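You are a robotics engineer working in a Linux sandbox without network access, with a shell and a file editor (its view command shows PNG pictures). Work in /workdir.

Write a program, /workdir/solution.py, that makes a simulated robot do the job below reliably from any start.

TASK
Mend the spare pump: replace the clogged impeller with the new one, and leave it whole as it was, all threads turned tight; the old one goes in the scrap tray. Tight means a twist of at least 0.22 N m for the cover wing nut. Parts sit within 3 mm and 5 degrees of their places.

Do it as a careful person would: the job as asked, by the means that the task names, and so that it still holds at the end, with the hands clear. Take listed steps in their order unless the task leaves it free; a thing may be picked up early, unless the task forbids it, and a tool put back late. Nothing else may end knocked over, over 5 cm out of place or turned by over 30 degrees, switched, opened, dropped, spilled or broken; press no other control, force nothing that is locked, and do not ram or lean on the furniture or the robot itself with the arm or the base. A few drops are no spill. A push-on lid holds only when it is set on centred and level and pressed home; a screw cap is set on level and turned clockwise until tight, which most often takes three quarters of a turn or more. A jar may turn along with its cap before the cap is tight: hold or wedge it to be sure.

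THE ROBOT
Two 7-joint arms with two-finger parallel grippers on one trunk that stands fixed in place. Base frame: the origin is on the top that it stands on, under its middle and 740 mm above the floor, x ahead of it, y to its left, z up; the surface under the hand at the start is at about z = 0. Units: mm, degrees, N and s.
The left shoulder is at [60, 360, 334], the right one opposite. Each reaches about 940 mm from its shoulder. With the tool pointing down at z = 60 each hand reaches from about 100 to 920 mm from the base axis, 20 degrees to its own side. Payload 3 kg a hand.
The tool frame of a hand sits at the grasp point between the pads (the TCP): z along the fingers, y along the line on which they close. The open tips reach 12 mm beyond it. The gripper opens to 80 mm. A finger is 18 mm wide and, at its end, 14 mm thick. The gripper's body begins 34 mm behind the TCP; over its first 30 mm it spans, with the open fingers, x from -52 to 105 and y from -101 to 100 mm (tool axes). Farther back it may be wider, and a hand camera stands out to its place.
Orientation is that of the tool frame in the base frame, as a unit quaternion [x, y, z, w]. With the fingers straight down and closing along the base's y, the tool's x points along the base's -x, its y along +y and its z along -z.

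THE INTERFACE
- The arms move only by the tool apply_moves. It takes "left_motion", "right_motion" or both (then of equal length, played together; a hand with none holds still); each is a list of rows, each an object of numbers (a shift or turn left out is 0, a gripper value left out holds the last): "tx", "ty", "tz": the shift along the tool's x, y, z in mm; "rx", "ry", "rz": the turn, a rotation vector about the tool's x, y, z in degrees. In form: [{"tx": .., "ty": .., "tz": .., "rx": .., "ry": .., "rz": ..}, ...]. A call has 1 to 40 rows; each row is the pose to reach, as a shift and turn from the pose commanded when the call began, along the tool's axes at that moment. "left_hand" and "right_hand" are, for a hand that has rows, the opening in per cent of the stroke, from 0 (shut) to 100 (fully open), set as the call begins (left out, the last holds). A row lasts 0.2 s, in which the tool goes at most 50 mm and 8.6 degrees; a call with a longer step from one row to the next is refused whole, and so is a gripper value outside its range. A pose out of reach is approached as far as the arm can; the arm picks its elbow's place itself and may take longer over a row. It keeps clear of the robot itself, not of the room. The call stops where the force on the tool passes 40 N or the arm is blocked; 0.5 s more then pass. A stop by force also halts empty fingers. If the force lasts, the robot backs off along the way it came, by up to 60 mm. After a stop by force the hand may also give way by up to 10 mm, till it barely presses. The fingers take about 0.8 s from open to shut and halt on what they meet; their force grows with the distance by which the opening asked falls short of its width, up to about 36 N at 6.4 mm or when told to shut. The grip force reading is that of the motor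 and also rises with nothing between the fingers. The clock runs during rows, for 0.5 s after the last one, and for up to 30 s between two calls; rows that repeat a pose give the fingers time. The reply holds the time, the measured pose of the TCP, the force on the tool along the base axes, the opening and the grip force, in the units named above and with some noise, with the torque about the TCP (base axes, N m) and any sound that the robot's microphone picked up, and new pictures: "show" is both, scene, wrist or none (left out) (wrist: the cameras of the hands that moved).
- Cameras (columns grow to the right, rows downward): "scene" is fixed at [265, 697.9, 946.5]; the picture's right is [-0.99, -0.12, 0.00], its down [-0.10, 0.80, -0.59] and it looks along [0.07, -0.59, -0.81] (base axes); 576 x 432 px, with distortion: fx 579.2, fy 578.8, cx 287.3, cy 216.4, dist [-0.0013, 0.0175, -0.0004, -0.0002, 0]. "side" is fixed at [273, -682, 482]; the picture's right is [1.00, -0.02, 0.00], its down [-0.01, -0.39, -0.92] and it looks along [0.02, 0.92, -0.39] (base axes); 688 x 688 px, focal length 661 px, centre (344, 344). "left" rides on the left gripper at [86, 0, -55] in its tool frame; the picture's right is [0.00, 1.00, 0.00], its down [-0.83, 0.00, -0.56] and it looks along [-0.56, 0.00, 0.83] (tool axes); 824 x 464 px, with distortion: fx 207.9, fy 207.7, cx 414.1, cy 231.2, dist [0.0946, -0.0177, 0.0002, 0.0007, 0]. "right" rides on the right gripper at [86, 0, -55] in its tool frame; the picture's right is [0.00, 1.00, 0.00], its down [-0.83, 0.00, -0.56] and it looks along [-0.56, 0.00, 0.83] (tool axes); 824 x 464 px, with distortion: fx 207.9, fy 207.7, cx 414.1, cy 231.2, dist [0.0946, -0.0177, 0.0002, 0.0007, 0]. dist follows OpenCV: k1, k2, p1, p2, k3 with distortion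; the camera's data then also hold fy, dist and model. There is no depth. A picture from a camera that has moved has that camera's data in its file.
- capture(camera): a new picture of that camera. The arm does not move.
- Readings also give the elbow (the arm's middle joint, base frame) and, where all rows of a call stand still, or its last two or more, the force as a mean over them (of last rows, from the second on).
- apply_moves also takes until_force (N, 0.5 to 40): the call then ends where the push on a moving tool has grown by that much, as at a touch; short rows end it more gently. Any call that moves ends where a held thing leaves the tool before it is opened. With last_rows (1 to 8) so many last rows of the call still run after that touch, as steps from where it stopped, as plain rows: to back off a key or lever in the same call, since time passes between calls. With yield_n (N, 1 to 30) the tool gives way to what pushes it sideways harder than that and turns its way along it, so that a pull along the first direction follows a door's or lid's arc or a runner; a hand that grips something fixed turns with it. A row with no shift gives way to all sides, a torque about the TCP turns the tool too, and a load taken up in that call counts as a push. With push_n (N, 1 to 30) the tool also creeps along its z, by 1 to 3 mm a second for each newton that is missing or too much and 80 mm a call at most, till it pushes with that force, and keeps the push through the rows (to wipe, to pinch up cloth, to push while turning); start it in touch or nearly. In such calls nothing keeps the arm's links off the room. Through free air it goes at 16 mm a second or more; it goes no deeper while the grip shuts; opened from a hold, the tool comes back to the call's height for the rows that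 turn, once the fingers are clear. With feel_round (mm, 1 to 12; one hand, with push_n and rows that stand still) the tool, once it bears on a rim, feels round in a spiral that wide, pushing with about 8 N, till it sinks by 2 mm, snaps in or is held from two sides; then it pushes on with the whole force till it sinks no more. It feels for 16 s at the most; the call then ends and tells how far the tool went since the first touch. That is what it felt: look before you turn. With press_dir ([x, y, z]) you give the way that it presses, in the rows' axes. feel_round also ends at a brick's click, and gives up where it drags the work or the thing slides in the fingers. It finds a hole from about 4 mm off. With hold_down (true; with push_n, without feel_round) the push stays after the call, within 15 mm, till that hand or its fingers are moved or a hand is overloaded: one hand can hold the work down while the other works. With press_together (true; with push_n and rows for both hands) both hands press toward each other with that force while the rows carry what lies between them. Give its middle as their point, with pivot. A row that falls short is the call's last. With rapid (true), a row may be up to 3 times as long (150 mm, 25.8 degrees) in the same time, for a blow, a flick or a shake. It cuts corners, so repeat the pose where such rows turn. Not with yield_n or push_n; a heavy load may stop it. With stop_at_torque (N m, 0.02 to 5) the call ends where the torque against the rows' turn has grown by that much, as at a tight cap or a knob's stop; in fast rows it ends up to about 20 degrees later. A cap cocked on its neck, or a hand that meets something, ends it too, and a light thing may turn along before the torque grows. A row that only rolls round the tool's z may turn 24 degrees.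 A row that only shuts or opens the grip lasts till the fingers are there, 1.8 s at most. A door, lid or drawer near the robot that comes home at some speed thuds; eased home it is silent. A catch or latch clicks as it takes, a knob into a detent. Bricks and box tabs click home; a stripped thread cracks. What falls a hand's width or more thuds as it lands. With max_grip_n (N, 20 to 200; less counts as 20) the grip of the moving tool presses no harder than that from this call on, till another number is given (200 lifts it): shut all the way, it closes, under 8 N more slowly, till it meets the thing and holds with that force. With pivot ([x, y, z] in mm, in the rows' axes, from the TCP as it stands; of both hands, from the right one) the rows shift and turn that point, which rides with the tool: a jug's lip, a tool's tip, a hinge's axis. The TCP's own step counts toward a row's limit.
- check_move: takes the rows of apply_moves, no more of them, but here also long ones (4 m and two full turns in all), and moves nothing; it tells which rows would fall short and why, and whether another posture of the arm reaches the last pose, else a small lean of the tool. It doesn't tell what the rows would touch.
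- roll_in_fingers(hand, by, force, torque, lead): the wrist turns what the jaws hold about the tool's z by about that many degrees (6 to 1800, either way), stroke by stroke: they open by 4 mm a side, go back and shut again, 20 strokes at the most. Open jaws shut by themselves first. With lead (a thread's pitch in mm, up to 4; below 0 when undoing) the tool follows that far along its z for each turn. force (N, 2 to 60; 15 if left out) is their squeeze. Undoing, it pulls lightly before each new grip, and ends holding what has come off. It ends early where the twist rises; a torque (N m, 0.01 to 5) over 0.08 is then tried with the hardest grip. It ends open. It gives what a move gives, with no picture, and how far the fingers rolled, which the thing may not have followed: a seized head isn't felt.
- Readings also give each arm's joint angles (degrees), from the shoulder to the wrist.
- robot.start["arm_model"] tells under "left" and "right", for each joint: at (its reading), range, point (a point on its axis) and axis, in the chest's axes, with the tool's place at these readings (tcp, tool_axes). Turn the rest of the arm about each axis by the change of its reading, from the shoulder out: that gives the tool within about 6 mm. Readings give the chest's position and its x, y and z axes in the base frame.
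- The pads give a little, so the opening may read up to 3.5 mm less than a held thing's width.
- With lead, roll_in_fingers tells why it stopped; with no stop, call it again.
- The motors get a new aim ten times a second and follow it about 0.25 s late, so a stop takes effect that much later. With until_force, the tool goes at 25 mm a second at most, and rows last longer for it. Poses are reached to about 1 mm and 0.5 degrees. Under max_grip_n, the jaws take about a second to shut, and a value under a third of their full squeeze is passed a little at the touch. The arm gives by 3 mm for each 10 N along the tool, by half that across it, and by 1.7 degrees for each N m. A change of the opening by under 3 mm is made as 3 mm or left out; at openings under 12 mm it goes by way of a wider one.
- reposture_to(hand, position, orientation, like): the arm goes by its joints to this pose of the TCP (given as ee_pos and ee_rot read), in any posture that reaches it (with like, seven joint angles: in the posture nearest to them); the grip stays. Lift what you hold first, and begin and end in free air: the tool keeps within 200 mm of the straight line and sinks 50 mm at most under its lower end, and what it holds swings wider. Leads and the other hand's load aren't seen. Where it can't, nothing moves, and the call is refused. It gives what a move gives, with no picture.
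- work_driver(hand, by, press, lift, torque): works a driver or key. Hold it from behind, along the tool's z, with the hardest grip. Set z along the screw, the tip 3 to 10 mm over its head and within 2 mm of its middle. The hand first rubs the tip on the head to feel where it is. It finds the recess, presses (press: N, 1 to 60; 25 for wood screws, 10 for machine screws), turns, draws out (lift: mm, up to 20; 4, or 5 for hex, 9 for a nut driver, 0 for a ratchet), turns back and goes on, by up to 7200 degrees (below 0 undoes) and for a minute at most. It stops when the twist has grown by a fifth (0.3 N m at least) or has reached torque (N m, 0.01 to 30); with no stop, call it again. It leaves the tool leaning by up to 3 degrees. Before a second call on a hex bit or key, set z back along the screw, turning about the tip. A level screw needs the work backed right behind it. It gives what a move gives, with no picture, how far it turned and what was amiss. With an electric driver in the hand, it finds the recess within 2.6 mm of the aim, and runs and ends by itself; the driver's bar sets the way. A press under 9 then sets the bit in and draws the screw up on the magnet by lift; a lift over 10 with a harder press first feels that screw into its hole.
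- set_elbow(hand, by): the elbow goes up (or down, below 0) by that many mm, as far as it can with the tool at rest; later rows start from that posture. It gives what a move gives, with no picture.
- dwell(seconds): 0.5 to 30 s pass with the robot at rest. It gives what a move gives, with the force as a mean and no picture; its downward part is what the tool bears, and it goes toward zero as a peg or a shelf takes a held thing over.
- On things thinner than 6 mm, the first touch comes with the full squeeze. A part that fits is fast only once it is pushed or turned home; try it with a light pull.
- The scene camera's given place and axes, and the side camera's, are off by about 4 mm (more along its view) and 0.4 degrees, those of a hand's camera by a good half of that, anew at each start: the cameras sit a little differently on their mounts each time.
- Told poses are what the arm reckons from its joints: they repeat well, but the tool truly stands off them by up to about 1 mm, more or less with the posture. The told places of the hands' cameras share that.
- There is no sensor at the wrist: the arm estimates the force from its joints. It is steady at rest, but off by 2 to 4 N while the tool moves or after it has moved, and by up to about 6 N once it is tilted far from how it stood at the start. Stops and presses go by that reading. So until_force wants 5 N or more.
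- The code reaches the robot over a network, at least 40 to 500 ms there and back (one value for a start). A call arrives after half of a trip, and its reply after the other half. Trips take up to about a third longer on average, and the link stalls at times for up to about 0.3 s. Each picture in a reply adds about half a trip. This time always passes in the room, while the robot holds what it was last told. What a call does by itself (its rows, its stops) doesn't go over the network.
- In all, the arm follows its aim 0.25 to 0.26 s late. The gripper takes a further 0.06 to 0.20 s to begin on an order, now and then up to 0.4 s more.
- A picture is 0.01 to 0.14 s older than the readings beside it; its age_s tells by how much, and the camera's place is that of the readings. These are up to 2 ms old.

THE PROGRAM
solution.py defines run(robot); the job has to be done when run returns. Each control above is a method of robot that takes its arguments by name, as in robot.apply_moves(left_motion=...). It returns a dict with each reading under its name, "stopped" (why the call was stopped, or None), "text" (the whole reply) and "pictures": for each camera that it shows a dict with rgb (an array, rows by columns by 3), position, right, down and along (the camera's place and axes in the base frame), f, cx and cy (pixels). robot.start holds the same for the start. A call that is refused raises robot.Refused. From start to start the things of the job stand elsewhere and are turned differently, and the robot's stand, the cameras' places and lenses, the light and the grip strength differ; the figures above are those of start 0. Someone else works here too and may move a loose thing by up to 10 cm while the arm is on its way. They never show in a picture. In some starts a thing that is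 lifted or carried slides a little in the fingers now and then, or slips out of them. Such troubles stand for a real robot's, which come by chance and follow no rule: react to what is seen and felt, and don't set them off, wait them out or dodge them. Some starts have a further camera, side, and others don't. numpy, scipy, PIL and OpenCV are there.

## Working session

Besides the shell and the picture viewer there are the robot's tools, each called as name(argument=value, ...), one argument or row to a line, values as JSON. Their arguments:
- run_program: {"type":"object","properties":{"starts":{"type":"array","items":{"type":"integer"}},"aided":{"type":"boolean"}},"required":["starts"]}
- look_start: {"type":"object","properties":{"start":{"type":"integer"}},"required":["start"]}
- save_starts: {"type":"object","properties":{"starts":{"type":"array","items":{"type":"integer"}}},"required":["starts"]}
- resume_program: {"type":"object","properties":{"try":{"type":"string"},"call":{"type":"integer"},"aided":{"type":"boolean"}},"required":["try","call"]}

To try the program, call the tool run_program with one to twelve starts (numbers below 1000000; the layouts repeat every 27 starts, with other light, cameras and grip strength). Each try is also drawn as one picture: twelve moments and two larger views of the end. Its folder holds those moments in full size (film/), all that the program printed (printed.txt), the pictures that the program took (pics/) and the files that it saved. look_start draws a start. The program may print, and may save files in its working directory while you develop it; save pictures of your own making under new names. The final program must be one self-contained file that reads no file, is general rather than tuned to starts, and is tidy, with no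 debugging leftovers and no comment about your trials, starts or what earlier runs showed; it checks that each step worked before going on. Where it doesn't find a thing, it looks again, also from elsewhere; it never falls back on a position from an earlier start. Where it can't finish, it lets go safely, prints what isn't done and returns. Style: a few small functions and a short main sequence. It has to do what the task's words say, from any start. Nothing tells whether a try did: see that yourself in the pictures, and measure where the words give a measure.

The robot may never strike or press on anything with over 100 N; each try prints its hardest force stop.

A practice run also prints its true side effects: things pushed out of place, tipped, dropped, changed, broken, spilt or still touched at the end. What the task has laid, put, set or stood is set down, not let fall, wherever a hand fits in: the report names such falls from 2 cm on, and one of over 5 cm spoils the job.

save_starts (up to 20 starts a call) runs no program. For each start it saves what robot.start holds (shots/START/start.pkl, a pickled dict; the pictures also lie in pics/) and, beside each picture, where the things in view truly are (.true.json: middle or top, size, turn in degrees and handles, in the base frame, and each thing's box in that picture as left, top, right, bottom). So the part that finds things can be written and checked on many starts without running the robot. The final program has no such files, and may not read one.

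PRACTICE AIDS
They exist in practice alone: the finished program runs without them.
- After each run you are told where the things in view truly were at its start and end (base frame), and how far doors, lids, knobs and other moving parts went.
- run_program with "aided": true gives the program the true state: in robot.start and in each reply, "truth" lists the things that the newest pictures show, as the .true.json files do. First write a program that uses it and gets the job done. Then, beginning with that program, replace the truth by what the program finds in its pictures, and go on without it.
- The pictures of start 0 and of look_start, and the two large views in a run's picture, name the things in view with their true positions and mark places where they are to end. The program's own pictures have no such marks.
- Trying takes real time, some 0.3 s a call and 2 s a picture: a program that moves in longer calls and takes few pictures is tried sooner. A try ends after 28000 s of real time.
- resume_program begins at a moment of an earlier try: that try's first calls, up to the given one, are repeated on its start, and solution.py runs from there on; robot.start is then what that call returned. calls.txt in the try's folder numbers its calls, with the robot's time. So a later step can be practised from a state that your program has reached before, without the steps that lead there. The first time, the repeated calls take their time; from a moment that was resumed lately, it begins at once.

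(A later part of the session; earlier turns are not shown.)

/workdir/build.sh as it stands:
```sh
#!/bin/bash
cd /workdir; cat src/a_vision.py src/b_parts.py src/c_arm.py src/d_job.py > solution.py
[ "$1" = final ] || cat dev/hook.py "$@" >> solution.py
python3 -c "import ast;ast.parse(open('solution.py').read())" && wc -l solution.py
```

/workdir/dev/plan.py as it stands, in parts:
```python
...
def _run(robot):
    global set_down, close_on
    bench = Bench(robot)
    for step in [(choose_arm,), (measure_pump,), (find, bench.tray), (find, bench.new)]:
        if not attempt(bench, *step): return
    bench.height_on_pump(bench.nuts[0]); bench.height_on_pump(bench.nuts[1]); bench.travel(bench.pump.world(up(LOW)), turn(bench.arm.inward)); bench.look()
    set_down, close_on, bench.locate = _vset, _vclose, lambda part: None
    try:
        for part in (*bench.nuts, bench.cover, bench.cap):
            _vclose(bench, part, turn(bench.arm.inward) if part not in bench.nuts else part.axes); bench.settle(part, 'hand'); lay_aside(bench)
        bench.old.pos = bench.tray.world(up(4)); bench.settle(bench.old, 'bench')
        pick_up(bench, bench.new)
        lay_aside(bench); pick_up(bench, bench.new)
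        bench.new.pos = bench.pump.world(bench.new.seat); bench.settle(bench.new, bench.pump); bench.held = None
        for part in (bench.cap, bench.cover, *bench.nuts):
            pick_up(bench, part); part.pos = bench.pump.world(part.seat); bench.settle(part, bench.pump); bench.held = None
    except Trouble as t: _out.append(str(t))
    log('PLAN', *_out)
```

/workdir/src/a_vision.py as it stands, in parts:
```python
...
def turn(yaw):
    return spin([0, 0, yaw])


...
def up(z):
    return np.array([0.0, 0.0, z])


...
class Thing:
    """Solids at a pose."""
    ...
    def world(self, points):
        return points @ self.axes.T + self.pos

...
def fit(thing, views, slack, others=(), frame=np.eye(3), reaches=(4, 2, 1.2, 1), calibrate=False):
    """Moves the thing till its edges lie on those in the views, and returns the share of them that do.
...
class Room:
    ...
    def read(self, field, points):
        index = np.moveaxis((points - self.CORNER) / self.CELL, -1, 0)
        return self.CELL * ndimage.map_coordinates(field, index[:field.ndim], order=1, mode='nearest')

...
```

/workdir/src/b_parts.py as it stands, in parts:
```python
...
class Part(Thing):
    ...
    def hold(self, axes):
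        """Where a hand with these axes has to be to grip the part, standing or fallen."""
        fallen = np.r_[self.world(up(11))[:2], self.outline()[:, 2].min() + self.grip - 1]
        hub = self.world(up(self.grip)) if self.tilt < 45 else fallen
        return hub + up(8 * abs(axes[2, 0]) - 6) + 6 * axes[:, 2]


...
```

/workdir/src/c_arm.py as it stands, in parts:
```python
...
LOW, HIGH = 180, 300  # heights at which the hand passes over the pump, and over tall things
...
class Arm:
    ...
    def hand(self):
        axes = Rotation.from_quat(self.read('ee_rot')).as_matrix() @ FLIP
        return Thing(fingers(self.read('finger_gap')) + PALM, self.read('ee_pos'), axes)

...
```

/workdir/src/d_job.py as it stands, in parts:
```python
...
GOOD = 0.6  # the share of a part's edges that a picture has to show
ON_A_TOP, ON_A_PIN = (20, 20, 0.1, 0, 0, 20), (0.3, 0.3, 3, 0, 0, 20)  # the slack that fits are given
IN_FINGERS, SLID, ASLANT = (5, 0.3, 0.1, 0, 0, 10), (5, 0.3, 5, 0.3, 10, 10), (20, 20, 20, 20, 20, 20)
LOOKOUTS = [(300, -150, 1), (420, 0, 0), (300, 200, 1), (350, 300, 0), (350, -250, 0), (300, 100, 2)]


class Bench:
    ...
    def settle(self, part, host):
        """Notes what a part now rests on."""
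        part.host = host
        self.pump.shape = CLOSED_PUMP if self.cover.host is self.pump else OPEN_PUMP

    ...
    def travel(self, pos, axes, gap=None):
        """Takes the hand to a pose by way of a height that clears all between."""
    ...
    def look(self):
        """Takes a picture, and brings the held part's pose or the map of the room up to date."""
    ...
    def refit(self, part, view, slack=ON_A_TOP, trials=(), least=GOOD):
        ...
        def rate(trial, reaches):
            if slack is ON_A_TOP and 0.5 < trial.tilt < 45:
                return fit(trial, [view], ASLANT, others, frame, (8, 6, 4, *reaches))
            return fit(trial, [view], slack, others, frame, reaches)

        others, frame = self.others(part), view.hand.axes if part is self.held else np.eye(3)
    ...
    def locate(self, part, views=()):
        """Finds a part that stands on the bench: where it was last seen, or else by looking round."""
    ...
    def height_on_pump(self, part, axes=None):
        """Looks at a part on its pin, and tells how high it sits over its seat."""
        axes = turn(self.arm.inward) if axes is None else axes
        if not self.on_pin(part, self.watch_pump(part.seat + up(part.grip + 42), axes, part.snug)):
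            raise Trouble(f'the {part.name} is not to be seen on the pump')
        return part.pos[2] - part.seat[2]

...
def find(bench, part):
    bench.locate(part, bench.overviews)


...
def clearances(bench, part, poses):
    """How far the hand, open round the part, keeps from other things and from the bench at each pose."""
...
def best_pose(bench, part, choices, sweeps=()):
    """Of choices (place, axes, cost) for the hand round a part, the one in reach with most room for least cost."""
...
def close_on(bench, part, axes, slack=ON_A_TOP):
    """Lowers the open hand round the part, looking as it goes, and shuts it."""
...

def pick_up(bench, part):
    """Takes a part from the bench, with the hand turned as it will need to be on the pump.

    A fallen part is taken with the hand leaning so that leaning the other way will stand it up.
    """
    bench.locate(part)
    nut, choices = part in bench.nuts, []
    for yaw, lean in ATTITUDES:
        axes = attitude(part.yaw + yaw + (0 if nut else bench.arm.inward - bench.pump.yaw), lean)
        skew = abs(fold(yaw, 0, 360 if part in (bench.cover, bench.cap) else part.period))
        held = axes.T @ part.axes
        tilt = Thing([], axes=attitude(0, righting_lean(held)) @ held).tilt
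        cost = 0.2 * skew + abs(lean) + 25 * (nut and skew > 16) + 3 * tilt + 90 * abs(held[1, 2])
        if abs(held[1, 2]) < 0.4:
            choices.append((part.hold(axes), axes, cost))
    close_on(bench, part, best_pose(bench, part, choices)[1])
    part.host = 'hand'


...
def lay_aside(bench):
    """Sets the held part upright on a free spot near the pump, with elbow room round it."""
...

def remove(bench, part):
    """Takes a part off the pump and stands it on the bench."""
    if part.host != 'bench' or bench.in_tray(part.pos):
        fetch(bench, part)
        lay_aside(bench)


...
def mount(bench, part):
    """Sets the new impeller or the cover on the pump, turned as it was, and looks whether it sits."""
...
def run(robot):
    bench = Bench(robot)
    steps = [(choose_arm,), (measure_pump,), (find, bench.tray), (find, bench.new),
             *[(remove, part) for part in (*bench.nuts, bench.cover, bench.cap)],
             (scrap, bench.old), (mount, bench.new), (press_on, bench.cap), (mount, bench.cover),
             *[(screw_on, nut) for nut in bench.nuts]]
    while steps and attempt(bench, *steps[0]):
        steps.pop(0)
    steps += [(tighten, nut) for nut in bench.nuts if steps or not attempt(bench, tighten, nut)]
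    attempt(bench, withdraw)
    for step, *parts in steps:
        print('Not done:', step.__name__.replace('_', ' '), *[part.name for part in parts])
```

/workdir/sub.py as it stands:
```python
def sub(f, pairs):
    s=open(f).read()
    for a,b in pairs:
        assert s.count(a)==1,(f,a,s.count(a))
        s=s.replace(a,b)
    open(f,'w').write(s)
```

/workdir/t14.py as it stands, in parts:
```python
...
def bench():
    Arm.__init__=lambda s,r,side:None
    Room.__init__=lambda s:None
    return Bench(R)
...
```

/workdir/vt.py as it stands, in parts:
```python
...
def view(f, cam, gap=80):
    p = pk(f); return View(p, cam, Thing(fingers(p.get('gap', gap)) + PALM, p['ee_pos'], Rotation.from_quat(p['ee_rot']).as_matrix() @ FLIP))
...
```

```bash
cd /workdir && diff -r src dev/src_047 | grep -c '^[<>]'; grep -n "AFLOAT\|def measure_pump" -A0 src/d_job.py; sed -n '/^def measure_pump/,/^def find/p' src/d_job.py; sed -n '/^def lay_aside/,/^def take_off/p' src/d_job.py; ls runs | tail -3
```

```text
45
241:def measure_pump(bench):
def measure_pump(bench):
    """Finds the pump, and learns from views of it from several sides how the camera sits on the hand."""
    arm, pump, views = bench.arm, bench.pump, []
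    arm.camera.mount = np.zeros(6)
    bench.locate(pump, bench.overviews)
    for part in (bench.cover, bench.cap, bench.old, *bench.nuts):
        part.host, part.pos, part.axes = pump, pump.world(part.seat), pump.axes @ turn(90 * (part in bench.nuts))
    for height, yaw in ((HIGH, 0), (LOW, -80), (LOW, 0), (LOW, 80)):
        if arm.reaches(pose := (pump.pos + up(height), turn(arm.inward + yaw))):
            arm.go(*pose)
            views.append(bench.look())
    seen = Thing(pump.shape, pump.pos, pump.axes)
    if len(views) < 3 or fit(seen, views, ON_A_TOP, bench.nuts, reaches=(5, 3, 2, 1.2, 1), calibrate=True) < 0.75:
        raise Trouble("the pump can't be measured")
    bench.shift(pump, seen.pos, seen.axes)
    bench.room.survey(pump)


def find(bench, part):
def lay_aside(bench):
    """Sets the held part upright on a free spot near the pump, with elbow room round it."""
    part, arm, grasp, room = bench.held, bench.arm, bench.grasp, bench.room_for(bench.held)
    spots = grid(range(200, 600, 20), range(-500, 501, 20), [0]).reshape(-1, 3)
    reach, spare = np.abs(np.linalg.norm(spots - arm.shoulder, axis=1) - 510), room(spots) - part.radius
    free = (spare > 12) & (reach < 230) & ~bench.in_tray(spots)
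    free &= np.linalg.norm(spots - arm.shoulder * [1, -1, 1], axis=1) > 270
    cost = 0.03 * np.linalg.norm(spots - bench.pump.pos, axis=1) - 0.25 * np.minimum(room(spots + up(135)), 130)
    cost += 0.25 * np.maximum(reach - 130, 0) + 8 * ~bench.room.is_low(bench.pump.pos + 0 * spots, spots)
    cost += np.maximum(25 - spare, 0) + 10 * (np.linalg.norm((spots - part.pos)[:, :2], axis=1) < 60)
    turns = [attitude(arm.inward + yaw, righting_lean(grasp.axes)) for yaw in (0, -30, 30, -60, 60)]
    spots[:, 2] = -min(Thing(part.shape, axes=turns[0] @ grasp.axes).outline()[:, 2].min(), 0)
    choices = [(spot - axes @ grasp.pos, axes, price) for spot, price in zip(spots[free], cost[free]) for axes in turns]
    set_down(bench, *best_pose(bench, part, choices, (-20, 20)))


def take_off(bench, part):
057_start276
057_start277
057_start278
```

```bash
cd /workdir && cp -r src dev/src_057 && python3 - <<'E'
from sub import sub
sub('src/d_job.py', [
("""ON_A_TOP, ON_A_PIN = (20, 20, 0.1, 0, 0, 20), (0.3, 0.3, 3, 0, 0, 20)  # the slack that fits are given
IN_FINGERS, SLID, ASLANT = (5, 0.3, 0.1, 0, 0, 10), (5, 0.3, 5, 0.3, 10, 10), (20, 20, 20, 20, 20, 20)
""", """ON_A_TOP, ON_A_PIN = (20, 20, 0.1, 0, 0, 20), (0.3, 0.3, 3, 0, 0, 20)  # the slack that fits are given
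IN_FINGERS, SLID = (5, 0.3, 0.1, 0, 0, 10), (5, 0.3, 5, 0.3, 10, 10)
AFLOAT, ASLANT = (20, 20, 8, 0, 0, 20), (20, 20, 20, 20, 20, 20)
"""),
("""            return fit(trial, [view], slack, others, frame, reaches)
""", """            return fit(trial, [view], slack if view.camera.mount.any() else AFLOAT, others, frame, reaches)
"""),
('''    """Finds the pump, and learns from views of it from several sides how the camera sits on the hand."""
    arm, pump, views = bench.arm, bench.pump, []
    arm.camera.mount = np.zeros(6)
    bench.locate(pump, bench.overviews)
''', '''    """Finds the pump, and learns from views of it from several sides how the camera sits on the hand.

    Till then the pump seems to float by as much as the camera sits too low.
    """
    arm, pump, views = bench.arm, bench.pump, []
    arm.camera.mount = np.zeros(6)
    bench.locate(pump, bench.overviews)
    arm.camera.mount[:3], pump.pos = bench.look().told @ up(-pump.pos[2]), pump.pos * [1, 1, 0]
'''),
("""    seen = Thing(pump.shape, pump.pos, pump.axes)
    if len(views) < 3 or fit(seen, views, ON_A_TOP, bench.nuts, reaches=(5, 3, 2, 1.2, 1), calibrate=True) < 0.75:
""", """    seen, reaches = Thing(pump.shape, pump.pos, pump.axes), (8, 8, 5, 5, 3, 2, 1.2, 1)
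    if len(views) < 3 or fit(seen, views, ON_A_TOP, bench.nuts, reaches=reaches, calibrate=True) < 0.75:
"""),
('''def pick_up(bench, part):
    """Takes a part from the bench, with the hand turned as it will need to be on the pump.

    A fallen part is taken with the hand leaning so that leaning the other way will stand it up.
    """
    bench.locate(part)
    nut, choices''', '''def grip_for(bench, part):
    """The hand's axes for taking a part from the bench, turned as they will need to be on the pump.

    A fallen part is taken with the hand leaning so that leaning the other way will stand it up.
    """
    nut, choices'''),
("""    close_on(bench, part, best_pose(bench, part, choices)[1])
    part.host = 'hand'
""", """    return best_pose(bench, part, choices)[1]


def pick_up(bench, part):
    bench.locate(part)
    close_on(bench, part, grip_for(bench, part))
    part.host = 'hand'
"""),
('''def remove(bench, part):
''', '''def lay_ready(bench, part):
    """Finds a part and, while there is room, moves it into the open if it can't be taken from straight above."""
    if not bench.held:
        find(bench, part)
        if Thing([], axes=grip_for(bench, part)).tilt < 4:
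            return
        pick_up(bench, part)
    lay_aside(bench)


def remove(bench, part):
'''),
("(find, bench.tray), (find, bench.new),", "(find, bench.tray), (lay_ready, bench.new),"),
])
s=open('dev/plan.py').read()
s=s.replace("""    try:
        for part in""","""    try:
        pick_up(bench, bench.new)
        if bench.grasp.tilt > 4: lay_aside(bench)
        else: bench.held = None; bench.settle(bench.new, 'bench')
        for part in""").replace("""    bench.height_on_pump(bench.nuts[0]); bench.height_on_pump(bench.nuts[1]); bench.travel(bench.pump.world(up(LOW)), turn(bench.arm.inward)); bench.look()
""","").replace("        lay_aside(bench); pick_up(bench, bench.new)\n","")
open('dev/plan.py','w').write(s)
E
./build.sh dev/plan.py; awk 'length>120 {print FILENAME": "FNR}' src/*.py
```

```text
1409 solution.py
```

run_program(
  starts=[272,271,277,278,283,286,292],
  aided=true,
)

```text
start 272: the program ran to its end; ended at 53 s after 72 calls; force stops 0; side effects: none; picture: runs/058_start272/film.png
truly, at the start (base frame, mm): new impeller middle [139.0, -84.0, 15.0], turned -174.0 degrees; pump cover middle [195.0, 150.0, 106.0], turned -90.0 degrees; shaft cap middle [195.0, 150.0, 105.0], turned -90.0 degrees; cover wing nut middle [195.0, 218.0, 105.0], turned -90.0 degrees; cover wing nut middle [195.0, 82.0, 105.0], turned -90.0 degrees; scrap top [260.0, -103.0, 4.0], turned -92.0 degrees; pump leaflet middle [522.0, 96.0, 133.0], turned -98.0 degrees
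truly, at the end (base frame, mm): new impeller middle [139.0, -84.0, 15.0], turned -174.0 degrees; pump cover middle [195.0, 150.0, 106.0], turned -90.0 degrees; shaft cap middle [195.0, 150.0, 105.0], turned -90.0 degrees; cover wing nut middle [195.0, 218.0, 105.0], turned -90.0 degrees; cover wing nut middle [195.0, 82.0, 105.0], turned -90.0 degrees; scrap top [260.0, -103.0, 4.0], turned -92.0 degrees; scrap tray middle [260.0, -103.0, 14.0], turned -92.0 degrees; penlight middle [140.0, -210.0, 11.0], turned 1.0 degrees; spare pump body middle [208.0, 150.0, 53.0], turned -90.0 degrees; grease tub middle [-20.0, -170.0, 35.0], turned -86.0 degrees; pump leaflet middle [522.0, 96.0, 133.0], turned -98.0 degrees

start 271: the program ran to its end; ended at 68 s after 73 calls; force stops 0; side effects: none; picture: runs/058_start271/film.png
truly, at the start (base frame, mm): new impeller middle [124.0, 36.0, 15.0], turned 54.0 degrees; pump cover middle [295.0, 200.0, 106.0], turned -90.0 degrees; shaft cap middle [295.0, 200.0, 105.0], turned -90.0 degrees; cover wing nut middle [295.0, 268.0, 105.0], turned -90.0 degrees; cover wing nut middle [295.0, 132.0, 105.0], turned -90.0 degrees; scrap top [438.0, -15.0, 4.0], turned -92.0 degrees; pump leaflet middle [622.0, 198.0, 133.0], turned -91.0 degrees; scrap tray middle [438.0, -15.0, 14.0], turned -92.0 degrees; spare pump body middle [308.0, 200.0, 53.0], turned -90.0 degrees
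truly, at the end (base frame, mm): new impeller middle [124.0, 36.0, 15.0], turned 54.0 degrees; pump cover middle [295.0, 200.0, 106.0], turned -90.0 degrees; shaft cap middle [295.0, 200.0, 105.0], turned -90.0 degrees; cover wing nut middle [295.0, 268.0, 105.0], turned -90.0 degrees; cover wing nut middle [295.0, 132.0, 105.0], turned -90.0 degrees; scrap top [438.0, -15.0, 4.0], turned -92.0 degrees; spare pump body middle [308.0, 200.0, 53.0], turned -90.0 degrees; grease tub middle [80.0, -120.0, 35.0], turned -86.0 degrees; penlight middle [240.0, -160.0, 11.0], turned 1.0 degrees; scrap tray middle [438.0, -15.0, 14.0], turned -92.0 degrees

start 277: the program ran to its end; ended at 80 s after 69 calls; force stops 0; side effects: none; picture: runs/058_start277/film.png
truly, at the start (base frame, mm): new impeller middle [119.0, -11.0, 15.0], turned -34.0 degrees; pump cover middle [195.0, 200.0, 106.0], turned -90.0 degrees; shaft cap middle [195.0, 200.0, 105.0], turned -90.0 degrees; cover wing nut middle [195.0, 268.0, 105.0], turned -90.0 degrees; cover wing nut middle [195.0, 132.0, 105.0], turned -90.0 degrees; scrap top [272.0, 10.0, 4.0], turned -96.0 degrees; pump leaflet middle [557.0, 267.0, 133.0], turned -79.0 degrees; scrap tray middle [272.0, 10.0, 14.0], turned -96.0 degrees
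truly, at the end (base frame, mm): new impeller middle [119.0, -11.0, 15.0], turned -34.0 degrees; pump cover middle [195.0, 200.0, 106.0], turned -90.0 degrees; shaft cap middle [195.0, 200.0, 105.0], turned -90.0 degrees; cover wing nut middle [195.0, 268.0, 105.0], turned -90.0 degrees; cover wing nut middle [195.0, 132.0, 105.0], turned -90.0 degrees; scrap top [272.0, 10.0, 4.0], turned -96.0 degrees; scrap tray middle [272.0, 10.0, 14.0], turned -96.0 degrees; penlight middle [140.0, -160.0, 11.0], turned 1.0 degrees; spare pump body middle [208.0, 200.0, 53.0], turned -90.0 degrees; grease tub middle [-20.0, -120.0, 35.0], turned -86.0 degrees

start 278: the program ran to its end; ended at 87 s after 72 calls; force stops 0; side effects: none; picture: runs/058_start278/film.png
truly, at the start (base frame, mm): new impeller middle [237.0, 44.0, 15.0], turned 10.0 degrees; pump cover middle [295.0, 200.0, 106.0], turned -90.0 degrees; shaft cap middle [295.0, 200.0, 105.0], turned -90.0 degrees; cover wing nut middle [295.0, 268.0, 105.0], turned -90.0 degrees; cover wing nut middle [295.0, 132.0, 105.0], turned -90.0 degrees; scrap top [403.0, -18.0, 4.0], turned -86.0 degrees; pump leaflet middle [604.0, 200.0, 133.0], turned -91.0 degrees; scrap tray middle [403.0, -18.0, 14.0], turned -86.0 degrees
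truly, at the end (base frame, mm): new impeller middle [237.0, 44.0, 15.0], turned 10.0 degrees; pump cover middle [295.0, 200.0, 106.0], turned -90.0 degrees; shaft cap middle [295.0, 200.0, 105.0], turned -90.0 degrees; cover wing nut middle [295.0, 268.0, 105.0], turned -90.0 degrees; cover wing nut middle [295.0, 132.0, 105.0], turned -90.0 degrees; scrap top [403.0, -18.0, 4.0], turned -86.0 degrees; spare pump body middle [308.0, 200.0, 53.0], turned -90.0 degrees; scrap tray middle [403.0, -18.0, 14.0], turned -86.0 degrees; penlight middle [240.0, -160.0, 11.0], turned 1.0 degrees; grease tub middle [80.0, -120.0, 35.0], turned -86.0 degrees; pump leaflet middle [604.0, 200.0, 133.0], turned -91.0 degrees

start 283: the program ran to its end; ended at 55 s after 69 calls; force stops 0; side effects: none; picture: runs/058_start283/film.png
truly, at the start (base frame, mm): new impeller middle [98.0, 98.0, 15.0], turned 10.0 degrees; pump cover middle [295.0, 200.0, 106.0], turned -90.0 degrees; shaft cap middle [295.0, 200.0, 105.0], turned -90.0 degrees; cover wing nut middle [295.0, 268.0, 105.0], turned -90.0 degrees; cover wing nut middle [295.0, 132.0, 105.0], turned -90.0 degrees; scrap top [332.0, 1.0, 4.0], turned -109.0 degrees; pump leaflet middle [609.0, 200.0, 133.0], turned -89.0 degrees; scrap tray middle [332.0, 1.0, 14.0], turned -109.0 degrees; spare pump body middle [308.0, 200.0, 53.0], turned -90.0 degrees
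truly, at the end (base frame, mm): new impeller middle [98.0, 98.0, 15.0], turned 10.0 degrees; pump cover middle [295.0, 200.0, 106.0], turned -90.0 degrees; shaft cap middle [295.0, 200.0, 105.0], turned -90.0 degrees; cover wing nut middle [295.0, 268.0, 105.0], turned -90.0 degrees; cover wing nut middle [295.0, 132.0, 105.0], turned -90.0 degrees; scrap top [332.0, 1.0, 4.0], turned -109.0 degrees; spare pump body middle [308.0, 200.0, 53.0], turned -90.0 degrees; scrap tray middle [332.0, 1.0, 14.0], turned -109.0 degrees; grease tub middle [80.0, -120.0, 35.0], turned -86.0 degrees; penlight middle [240.0, -160.0, 11.0], turned 1.0 degrees; pump leaflet middle [609.0, 200.0, 133.0], turned -89.0 degrees

start 286: the program ran to its end; ended at 69 s after 69 calls; force stops 0; side effects: none; picture: runs/058_start286/film.png
truly, at the start (base frame, mm): new impeller middle [99.0, -2.0, 15.0], turned -4.0 degrees; pump cover middle [295.0, 200.0, 106.0], turned -90.0 degrees; shaft cap middle [295.0, 200.0, 105.0], turned -90.0 degrees; cover wing nut middle [295.0, 268.0, 105.0], turned -90.0 degrees; cover wing nut middle [295.0, 132.0, 105.0], turned -90.0 degrees; clogged impeller middle [295.0, 200.0, 81.0], turned -90.0 degrees; scrap top [410.0, -9.0, 4.0], turned -41.0 degrees; pump leaflet middle [667.0, 191.0, 133.0], turned -85.0 degrees; spare pump body middle [308.0, 200.0, 53.0], turned -90.0 degrees; scrap tray middle [410.0, -9.0, 14.0], turned -41.0 degrees
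truly, at the end (base frame, mm): new impeller middle [99.0, -2.0, 15.0], turned -4.0 degrees; pump cover middle [295.0, 200.0, 106.0], turned -90.0 degrees; shaft cap middle [295.0, 200.0, 105.0], turned -90.0 degrees; cover wing nut middle [295.0, 268.0, 105.0], turned -90.0 degrees; cover wing nut middle [295.0, 132.0, 105.0], turned -90.0 degrees; clogged impeller middle [295.0, 200.0, 81.0], turned -90.0 degrees; scrap top [410.0, -9.0, 4.0], turned -41.0 degrees; grease tub middle [80.0, -120.0, 35.0], turned -86.0 degrees; penlight middle [240.0, -160.0, 11.0], turned 1.0 degrees; spare pump body middle [308.0, 200.0, 53.0], turned -90.0 degrees; scrap tray middle [410.0, -9.0, 14.0], turned -41.0 degrees

start 292: the program ran to its end; ended at 57 s after 69 calls; force stops 0; side effects: none; picture: runs/058_start292/film.png
truly, at the start (base frame, mm): new impeller middle [119.0, -12.0, 15.0], turned 7.0 degrees; pump cover middle [245.0, 150.0, 106.0], turned -90.0 degrees; shaft cap middle [245.0, 150.0, 105.0], turned -90.0 degrees; cover wing nut middle [245.0, 218.0, 105.0], turned -90.0 degrees; cover wing nut middle [245.0, 82.0, 105.0], turned -90.0 degrees; scrap top [280.0, -49.0, 4.0], turned -117.0 degrees; pump leaflet middle [521.0, 234.0, 133.0], turned -98.0 degrees; scrap tray middle [280.0, -49.0, 14.0], turned -117.0 degrees; spare pump body middle [258.0, 150.0, 53.0], turned -90.0 degrees
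truly, at the end (base frame, mm): new impeller middle [119.0, -12.0, 15.0], turned 7.0 degrees; pump cover middle [245.0, 150.0, 106.0], turned -90.0 degrees; shaft cap middle [245.0, 150.0, 105.0], turned -90.0 degrees; cover wing nut middle [245.0, 218.0, 105.0], turned -90.0 degrees; cover wing nut middle [245.0, 82.0, 105.0], turned -90.0 degrees; scrap top [280.0, -49.0, 4.0], turned -117.0 degrees; scrap tray middle [280.0, -49.0, 14.0], turned -117.0 degrees; spare pump body middle [258.0, 150.0, 53.0], turned -90.0 degrees; penlight middle [190.0, -210.0, 11.0], turned 1.0 degrees; grease tub middle [30.0, -170.0, 35.0], turned -86.0 degrees; pump leaflet middle [521.0, 234.0, 133.0], turned -98.0 degrees
```

```bash
cd /workdir; for r in runs/058_start*; do echo ${r#*start} $(grep -hE "PLAN|Error" $r/log.txt | cut -c6-) $(grep -m1 -hE "FIT pump" $r/log.txt | awk '{print $3}') $(grep -hE "CAL" $r/log.txt); done
```

```text
271 imp^7/22 impv23/22@220,-2r392 nutv18/0@300,-60r384 nutv26/0@400,-180r385 covv31/0@480,-240r437 capv17/0@320,0r444 imp^23/0 cap^17/0 cov^34/0 nut^18/0 nut^26/0 q=0.88 CAL q=0.88 [0.44, -1.99, -1.16, 0.18, 0.13, 0.11]
272 imp^1/0 nutv16/0@280,20r439 nutv19/0@320,280r691 covv26/0@420,-260r374 capv14/0@540,-280r487 imp^1/0 cap^14/0 cov^26/0 nut^16/0 nut^19/0 q=0.91 CAL q=0.90 [0.42, 0.69, 2.45, 0.29, -0.2, -0.13]
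277 imp^-2/22 impv23/22@400,-62r452 nutv42/0@400,-160r394 nutv23/0@480,-120r484 covv22/0@540,-200r506 capv26/0@420,-240r379 imp^34/0 cap^26/0 cov^22/0 nut^24/0 nut^48/0 q=0.90 CAL q=0.86 [0.57, 0.11, 2.49, 0.34, 0.03, 0.05]
278 imp^33/0 nutv26/0@400,-180r385 nutv17/0@260,-40r377 covv27/0@460,-260r412 capv10/0@300,0r433 imp^24/0 cap^10/0 cov^28/0 nut^26/0 nut^18/0 q=0.85 CAL q=0.87 [-0.82, -3.72, 7.25, -0.08, -0.24, -0.2]
283 imp^7/22 impv23/22@400,-162r393 nutv31/0@440,-240r398 nutv14/0@220,20r412 covv43/0@540,-160r520 capv12/0@200,80r462 imp^40/0 cap^12/0 cov^62/0 nut^45/0 nut^14/0 q=0.88 CAL q=0.87 [0.46, 1.82, -3.97, 0.07, -0.16, -0.05]
286 imp^-17/22 impv23/22@240,-2r400 nutv34/0@420,-180r402 nutv24/0@500,-160r483 covv21/0@580,-240r534 capv22/0@360,-120r384 imp^32/0 cap^22/0 cov^21/0 nut^24/0 nut^33/0 q=0.90 CAL q=0.88 [-0.03, 0.21, 1.25, 0.34, -0.15, -0.07]
292 imp^-1/22 impv23/22@400,-122r415 nutv22/0@520,-140r510 nutv25/0@440,-200r412 covv22/0@560,-240r514 capv24/0@440,-260r393 imp^34/0 cap^24/0 cov^42/0 nut^26/0 nut^48/0 q=0.90 CAL q=0.87 [-2.36, -1.85, 4.89, 0.11, -0.06, -0.1]
```

```bash
cd /workdir && python3 - <<'E'
from sub import sub
sub('src/d_job.py', [
('''moves it into the open if it can't be taken from straight above."""
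    if not bench.held:
        find(bench, part)
        if Thing([], axes=grip_for(bench, part)).tilt < 4:
            return
''', '''moves it into the open unless it is easy to take from above."""
    if not bench.held:
        find(bench, part)
        axes = grip_for(bench, part)
        if Thing([], axes=axes).tilt < 4 and clearances(bench, part, [(part.hold(axes), axes)])[0] > 8:
            return
''')])
E
./build.sh; awk 'length>120 {print FILENAME": "FNR}' src/*.py
```

```text
1376 solution.py
```

run_program(
  starts=[272,299,326,277,278,283,286,292,284,297],
  aided=true,
)

```text
start 272: the program ran to its end; ended at 947 s after 986 calls; force stops 0; side effects: none; picture: runs/059_start272/film.png
truly, at the start (base frame, mm): new impeller middle [139.0, -84.0, 15.0], turned -174.0 degrees; pump cover middle [195.0, 150.0, 106.0], turned -90.0 degrees; shaft cap middle [195.0, 150.0, 105.0], turned -90.0 degrees; cover wing nut middle [195.0, 218.0, 105.0], turned -90.0 degrees; cover wing nut middle [195.0, 82.0, 105.0], turned -90.0 degrees; scrap top [260.0, -103.0, 4.0], turned -92.0 degrees; pump leaflet middle [522.0, 96.0, 133.0], turned -98.0 degrees
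truly, at the end (base frame, mm): new impeller middle [195.0, 150.0, 81.0], turned 90.0 degrees; pump cover middle [195.0, 150.0, 106.0], turned -90.0 degrees; shaft cap middle [195.0, 150.0, 105.0], turned -69.0 degrees; cover wing nut middle [195.0, 218.0, 105.0], turned 134.0 degrees; cover wing nut middle [195.0, 82.0, 105.0], turned -44.0 degrees; clogged impeller middle [261.0, -102.0, 19.0], turned -90.0 degrees; scrap top [260.0, -103.0, 4.0], turned -92.0 degrees; spare pump body middle [208.0, 150.0, 53.0], turned -90.0 degrees; scrap tray middle [260.0, -103.0, 14.0], turned -92.0 degrees; pump leaflet middle [522.0, 96.0, 133.0], turned -98.0 degrees; penlight middle [140.0, -210.0, 11.0], turned 1.0 degrees; grease tub middle [-20.0, -170.0, 35.0], turned -86.0 degrees
Trouble: the fingers don't get round the new impeller

start 299: the program ran to its end; ended at 949 s after 955 calls; force stops 0; side effects: none; picture: runs/059_start299/film.png
truly, at the start (base frame, mm): new impeller middle [139.0, -84.0, 15.0], turned -174.0 degrees; pump cover middle [195.0, 150.0, 106.0], turned -90.0 degrees; cover wing nut middle [195.0, 218.0, 105.0], turned -90.0 degrees; cover wing nut middle [195.0, 82.0, 105.0], turned -90.0 degrees; scrap top [260.0, -103.0, 4.0], turned -92.0 degrees; pump leaflet middle [522.0, 96.0, 133.0], turned -98.0 degrees
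truly, at the end (base frame, mm): new impeller middle [195.0, 150.0, 81.0], turned -30.0 degrees; pump cover middle [195.0, 150.0, 106.0], turned -90.0 degrees; shaft cap middle [195.0, 150.0, 105.0], turned -83.0 degrees; cover wing nut middle [195.0, 218.0, 105.0], turned 140.0 degrees; cover wing nut middle [195.0, 82.0, 105.0], turned -47.0 degrees; clogged impeller middle [261.0, -102.0, 19.0], turned -90.0 degrees; scrap top [260.0, -103.0, 4.0], turned -92.0 degrees; spare pump body middle [208.0, 150.0, 53.0], turned -90.0 degrees; scrap tray middle [260.0, -103.0, 14.0], turned -92.0 degrees; pump leaflet middle [522.0, 96.0, 133.0], turned -98.0 degrees; penlight middle [140.0, -210.0, 11.0], turned 1.0 degrees; grease tub middle [-20.0, -170.0, 35.0], turned -86.0 degrees

start 326: the program ran to its end; ended at 1311 s after 991 calls; force stops 0; side effects: none; picture: runs/059_start326/film.png
truly, at the start (base frame, mm): new impeller middle [139.0, -84.0, 15.0], turned -174.0 degrees; pump cover middle [195.0, 150.0, 106.0], turned -90.0 degrees; cover wing nut middle [195.0, 218.0, 105.0], turned -90.0 degrees; cover wing nut middle [195.0, 82.0, 105.0], turned -90.0 degrees; scrap top [260.0, -103.0, 4.0], turned -92.0 degrees; pump leaflet middle [522.0, 96.0, 133.0], turned -98.0 degrees
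truly, at the end (base frame, mm): new impeller middle [195.0, 150.0, 81.0], turned -30.0 degrees; pump cover middle [195.0, 151.0, 106.0], turned -90.0 degrees; shaft cap middle [195.0, 150.0, 105.0], turned -86.0 degrees; cover wing nut middle [195.0, 218.0, 105.0], turned 131.0 degrees; cover wing nut middle [195.0, 82.0, 105.0], turned -38.0 degrees; clogged impeller middle [261.0, -102.0, 19.0], turned -61.0 degrees; scrap top [260.0, -103.0, 4.0], turned -92.0 degrees; spare pump body middle [208.0, 150.0, 53.0], turned -90.0 degrees; scrap tray middle [260.0, -103.0, 14.0], turned -92.0 degrees; pump leaflet middle [522.0, 96.0, 133.0], turned -98.0 degrees; penlight middle [140.0, -210.0, 11.0], turned 1.0 degrees; grease tub middle [-20.0, -170.0, 35.0], turned -86.0 degrees
Trouble: the fingers don't get round the new impeller

start 277: the program ran to its end; ended at 1272 s after 1050 calls; force stops 0; side effects: none; picture: runs/059_start277/film.png
truly, at the start (base frame, mm): new impeller middle [119.0, -11.0, 15.0], turned -34.0 degrees; pump cover middle [195.0, 200.0, 106.0], turned -90.0 degrees; shaft cap middle [195.0, 200.0, 105.0], turned -90.0 degrees; cover wing nut middle [195.0, 268.0, 105.0], turned -90.0 degrees; cover wing nut middle [195.0, 132.0, 105.0], turned -90.0 degrees; scrap top [272.0, 10.0, 4.0], turned -96.0 degrees; pump leaflet middle [557.0, 267.0, 133.0], turned -79.0 degrees; scrap tray middle [272.0, 10.0, 14.0], turned -96.0 degrees
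truly, at the end (base frame, mm): new impeller middle [195.0, 200.0, 81.0], turned -150.0 degrees; pump cover middle [195.0, 200.0, 106.0], turned -90.0 degrees; shaft cap middle [195.0, 200.0, 105.0], turned -57.0 degrees; cover wing nut middle [195.0, 268.0, 105.0], turned 149.0 degrees; cover wing nut middle [195.0, 132.0, 105.0], turned -54.0 degrees; clogged impeller middle [271.0, 10.0, 19.0], turned -90.0 degrees; scrap top [272.0, 10.0, 4.0], turned -96.0 degrees; spare pump body middle [208.0, 200.0, 53.0], turned -90.0 degrees; scrap tray middle [272.0, 10.0, 14.0], turned -96.0 degrees; penlight middle [140.0, -160.0, 11.0], turned 1.0 degrees; grease tub middle [-20.0, -120.0, 35.0], turned -86.0 degrees; pump leaflet middle [557.0, 267.0, 133.0], turned -79.0 degrees
Trouble: the right arm can't reach [195. 267. 314.]

start 278: the program ran to its end; ended at 1240 s after 911 calls; force stops 0; side effects: none; picture: runs/059_start278/film.png
truly, at the start (base frame, mm): new impeller middle [237.0, 44.0, 15.0], turned 10.0 degrees; pump cover middle [295.0, 200.0, 106.0], turned -90.0 degrees; shaft cap middle [295.0, 200.0, 105.0], turned -90.0 degrees; cover wing nut middle [295.0, 268.0, 105.0], turned -90.0 degrees; cover wing nut middle [295.0, 132.0, 105.0], turned -90.0 degrees; scrap top [403.0, -18.0, 4.0], turned -86.0 degrees; pump leaflet middle [604.0, 200.0, 133.0], turned -91.0 degrees; scrap tray middle [403.0, -18.0, 14.0], turned -86.0 degrees
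truly, at the end (base frame, mm): new impeller middle [295.0, 200.0, 81.0], turned -90.0 degrees; pump cover middle [296.0, 200.0, 106.0], turned -90.0 degrees; shaft cap middle [295.0, 200.0, 105.0], turned -53.0 degrees; cover wing nut middle [295.0, 268.0, 105.0], turned -45.0 degrees; cover wing nut middle [295.0, 132.0, 105.0], turned -49.0 degrees; clogged impeller middle [405.0, -16.0, 19.0], turned -120.0 degrees; scrap top [404.0, -17.0, 4.0], turned -86.0 degrees; spare pump body middle [309.0, 200.0, 53.0], turned -90.0 degrees; scrap tray middle [404.0, -17.0, 14.0], turned -86.0 degrees; pump leaflet middle [604.0, 200.0, 133.0], turned -91.0 degrees; penlight middle [240.0, -160.0, 11.0], turned 1.0 degrees; grease tub middle [80.0, -120.0, 35.0], turned -86.0 degrees
Trouble: the new impeller is not where it was

start 283: the program ran to its end; ended at 915 s after 960 calls; force stops 0; side effects: none; picture: runs/059_start283/film.png
truly, at the start (base frame, mm): new impeller middle [98.0, 98.0, 15.0], turned 10.0 degrees; pump cover middle [295.0, 200.0, 106.0], turned -90.0 degrees; shaft cap middle [295.0, 200.0, 105.0], turned -90.0 degrees; cover wing nut middle [295.0, 268.0, 105.0], turned -90.0 degrees; cover wing nut middle [295.0, 132.0, 105.0], turned -90.0 degrees; scrap top [332.0, 1.0, 4.0], turned -109.0 degrees; pump leaflet middle [609.0, 200.0, 133.0], turned -89.0 degrees; scrap tray middle [332.0, 1.0, 14.0], turned -109.0 degrees; spare pump body middle [308.0, 200.0, 53.0], turned -90.0 degrees
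truly, at the end (base frame, mm): new impeller middle [295.0, 200.0, 81.0], turned -151.0 degrees; pump cover middle [295.0, 200.0, 106.0], turned -90.0 degrees; shaft cap middle [295.0, 200.0, 105.0], turned -75.0 degrees; cover wing nut middle [295.0, 268.0, 105.0], turned 133.0 degrees; cover wing nut middle [295.0, 132.0, 105.0], turned -53.0 degrees; clogged impeller middle [334.0, 1.0, 19.0], turned -90.0 degrees; scrap top [332.0, 1.0, 4.0], turned -109.0 degrees; spare pump body middle [308.0, 200.0, 53.0], turned -90.0 degrees; scrap tray middle [332.0, 1.0, 14.0], turned -109.0 degrees; pump leaflet middle [609.0, 200.0, 133.0], turned -89.0 degrees; penlight middle [240.0, -160.0, 11.0], turned 1.0 degrees; grease tub middle [80.0, -120.0, 35.0], turned -86.0 degrees
Trouble: a part slipped out of the fingers

start 286: the program ran to its end; ended at 1049 s after 947 calls; force stops 0; side effects: none; picture: runs/059_start286/film.png
truly, at the start (base frame, mm): new impeller middle [99.0, -2.0, 15.0], turned -4.0 degrees; pump cover middle [295.0, 200.0, 106.0], turned -90.0 degrees; shaft cap middle [295.0, 200.0, 105.0], turned -90.0 degrees; cover wing nut middle [295.0, 268.0, 105.0], turned -90.0 degrees; cover wing nut middle [295.0, 132.0, 105.0], turned -90.0 degrees; clogged impeller middle [295.0, 200.0, 81.0], turned -90.0 degrees; scrap top [410.0, -9.0, 4.0], turned -41.0 degrees; pump leaflet middle [667.0, 191.0, 133.0], turned -85.0 degrees; spare pump body middle [308.0, 200.0, 53.0], turned -90.0 degrees; scrap tray middle [410.0, -9.0, 14.0], turned -41.0 degrees
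truly, at the end (base frame, mm): new impeller middle [295.0, 201.0, 81.0], turned -31.0 degrees; pump cover middle [295.0, 201.0, 106.0], turned -90.0 degrees; shaft cap middle [295.0, 200.0, 105.0], turned -61.0 degrees; cover wing nut middle [295.0, 268.0, 105.0], turned 128.0 degrees; cover wing nut middle [295.0, 132.0, 105.0], turned -43.0 degrees; clogged impeller middle [410.0, -8.0, 19.0], turned -90.0 degrees; scrap top [410.0, -9.0, 4.0], turned -41.0 degrees; spare pump body middle [308.0, 200.0, 53.0], turned -90.0 degrees; scrap tray middle [410.0, -9.0, 14.0], turned -41.0 degrees; penlight middle [240.0, -160.0, 11.0], turned 1.0 degrees; grease tub middle [80.0, -120.0, 35.0], turned -86.0 degrees; pump leaflet middle [667.0, 191.0, 133.0], turned -85.0 degrees

start 292: the program ran to its end; ended at 972 s after 937 calls; force stops 0; side effects: none; picture: runs/059_start292/film.png
truly, at the start (base frame, mm): new impeller middle [119.0, -12.0, 15.0], turned 7.0 degrees; pump cover middle [245.0, 150.0, 106.0], turned -90.0 degrees; shaft cap middle [245.0, 150.0, 105.0], turned -90.0 degrees; cover wing nut middle [245.0, 218.0, 105.0], turned -90.0 degrees; cover wing nut middle [245.0, 82.0, 105.0], turned -90.0 degrees; scrap top [280.0, -49.0, 4.0], turned -117.0 degrees; pump leaflet middle [521.0, 234.0, 133.0], turned -98.0 degrees; scrap tray middle [280.0, -49.0, 14.0], turned -117.0 degrees; spare pump body middle [258.0, 150.0, 53.0], turned -90.0 degrees
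truly, at the end (base frame, mm): new impeller middle [244.0, 149.0, 81.0], turned -90.0 degrees; pump cover middle [244.0, 150.0, 106.0], turned -91.0 degrees; shaft cap middle [245.0, 150.0, 105.0], turned -80.0 degrees; cover wing nut middle [245.0, 218.0, 105.0], turned 133.0 degrees; cover wing nut middle [244.0, 82.0, 105.0], turned -48.0 degrees; clogged impeller middle [282.0, -48.0, 19.0], turned -90.0 degrees; scrap top [280.0, -49.0, 4.0], turned -117.0 degrees; spare pump body middle [258.0, 150.0, 53.0], turned -90.0 degrees; scrap tray middle [280.0, -49.0, 14.0], turned -117.0 degrees; pump leaflet middle [521.0, 234.0, 133.0], turned -98.0 degrees; penlight middle [190.0, -210.0, 11.0], turned 1.0 degrees; grease tub middle [30.0, -170.0, 35.0], turned -86.0 degrees

start 284: the program ran to its end; ended at 1177 s after 1083 calls; force stops 0; side effects: none; picture: runs/059_start284/film.png
truly, at the start (base frame, mm): new impeller middle [144.0, -96.0, 15.0], turned 146.0 degrees; pump cover middle [195.0, 150.0, 106.0], turned -90.0 degrees; shaft cap middle [195.0, 150.0, 105.0], turned -90.0 degrees; cover wing nut middle [195.0, 218.0, 105.0], turned -90.0 degrees; cover wing nut middle [195.0, 82.0, 105.0], turned -90.0 degrees; scrap top [278.0, -72.0, 4.0], turned -98.0 degrees; pump leaflet middle [521.0, 201.0, 133.0], turned -99.0 degrees
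truly, at the end (base frame, mm): new impeller middle [195.0, 151.0, 81.0], turned 150.0 degrees; pump cover middle [195.0, 150.0, 106.0], turned -90.0 degrees; shaft cap middle [195.0, 150.0, 105.0], turned -84.0 degrees; cover wing nut middle [195.0, 218.0, 105.0], turned 135.0 degrees; cover wing nut middle [195.0, 82.0, 105.0], turned -43.0 degrees; clogged impeller middle [278.0, -71.0, 19.0], turned -90.0 degrees; scrap top [278.0, -72.0, 4.0], turned -98.0 degrees; spare pump body middle [208.0, 150.0, 53.0], turned -90.0 degrees; scrap tray middle [278.0, -72.0, 14.0], turned -98.0 degrees; pump leaflet middle [521.0, 201.0, 133.0], turned -99.0 degrees; penlight middle [140.0, -210.0, 11.0], turned 1.0 degrees; grease tub middle [-20.0, -170.0, 35.0], turned -86.0 degrees
Trouble: a part slipped out of the fingers
Trouble: a part slipped out of the fingers

start 297: the program ran to its end; ended at 857 s after 879 calls; force stops 0; side effects: none; picture: runs/059_start297/film.png
truly, at the start (base frame, mm): new impeller middle [138.0, -53.0, 15.0], turned -27.0 degrees; pump cover middle [245.0, 150.0, 106.0], turned -90.0 degrees; shaft cap middle [245.0, 150.0, 105.0], turned -90.0 degrees; cover wing nut middle [245.0, 218.0, 105.0], turned -90.0 degrees; cover wing nut middle [245.0, 82.0, 105.0], turned -90.0 degrees; scrap top [307.0, -58.0, 4.0], turned -76.0 degrees; pump leaflet middle [567.0, 267.0, 133.0], turned -73.0 degrees; scrap tray middle [307.0, -58.0, 14.0], turned -76.0 degrees
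truly, at the end (base frame, mm): new impeller middle [245.0, 150.0, 81.0], turned -90.0 degrees; pump cover middle [245.0, 151.0, 106.0], turned -90.0 degrees; shaft cap middle [245.0, 150.0, 105.0], turned -78.0 degrees; cover wing nut middle [245.0, 218.0, 105.0], turned 134.0 degrees; cover wing nut middle [245.0, 82.0, 105.0], turned -44.0 degrees; clogged impeller middle [309.0, -59.0, 19.0], turned -105.0 degrees; scrap top [307.0, -58.0, 4.0], turned -76.0 degrees; spare pump body middle [259.0, 150.0, 53.0], turned -90.0 degrees; scrap tray middle [307.0, -58.0, 14.0], turned -76.0 degrees; penlight middle [190.0, -210.0, 11.0], turned 1.0 degrees; grease tub middle [30.0, -170.0, 35.0], turned -86.0 degrees; pump leaflet middle [567.0, 267.0, 133.0], turned -73.0 degrees
```

```bash
cd /workdir; for r in runs/059_start*; do echo ${r#*start} $(grep -h POSE $r/log.txt | sed -E 's/.*POSE (...).*clear=(-?[0-9]+).*tilt=([0-9]+).*/\1\2\/\3/' | tr '\n' ' ' | cut -c1-190); grep -hE "MOVED (pump leaflet|grease|penlight|scrap tray|spare)" $r/log.txt | cut -c1-110 | head -5; done
```

```text
272 new2/0 new1/0 new14/12 new14/12 new20/12 win16/0 win25/0 cov16/0 sha17/0 clo17/0 new22/0 sha17/0 cov22/0 win16/0 win32/0
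277 new-3/22 new-3/22 new24/22 win42/0 win23/0 cov22/0 sha25/0 clo16/0 new34/0 sha24/0 cov34/0 win24/0 win48/0
278 new33/0 win26/0 win18/0 cov27/0 sha17/0 clo17/0 new33/0 new42/0 sha11/0 cov27/0 win25/0 win17/0
283 new7/22 new7/22 new24/22 win38/0 win18/0 cov41/0 cov41/0 sha17/0 clo15/0 new40/0 sha17/0 cov62/0 win36/0 win17/0
284 new6/0 new6/0 new34/0 win32/0 win34/0 win30/0 win31/0 win31/0 win23/0 cov25/0 sha14/0 clo16/0 new32/0 sha16/0 cov59/0 win24/0 win48/0
286 new-17/22 new-14/42 new28/42 win21/0 win20/0 cov16/0 sha20/0 clo16/0 new33/0 sha18/0 cov23/0 win21/0 win21/0
292 new-1/22 new-1/22 new23/22 win30/0 win26/0 cov21/0 sha15/0 clo16/0 new27/0 sha21/0 cov26/0 win28/0 win48/0
297 new13/0 win25/0 win28/0 cov30/0 sha17/0 clo17/0 new13/0 sha17/0 cov52/0 win24/0 win29/0
299 new9/12 new9/12 new17/12 win12/0 win25/0 cov21/0 sha17/0 clo17/0 new26/0 sha17/0 cov25/0 win16/0 win31/0
326 new3/0 new3/0 new7/12 new6/12 new10/12 win16/0 win25/0 cov18/0 sha17/0 clo18/0 new18/0 sha16/0 cov23/0 win16/0 win32/0
```

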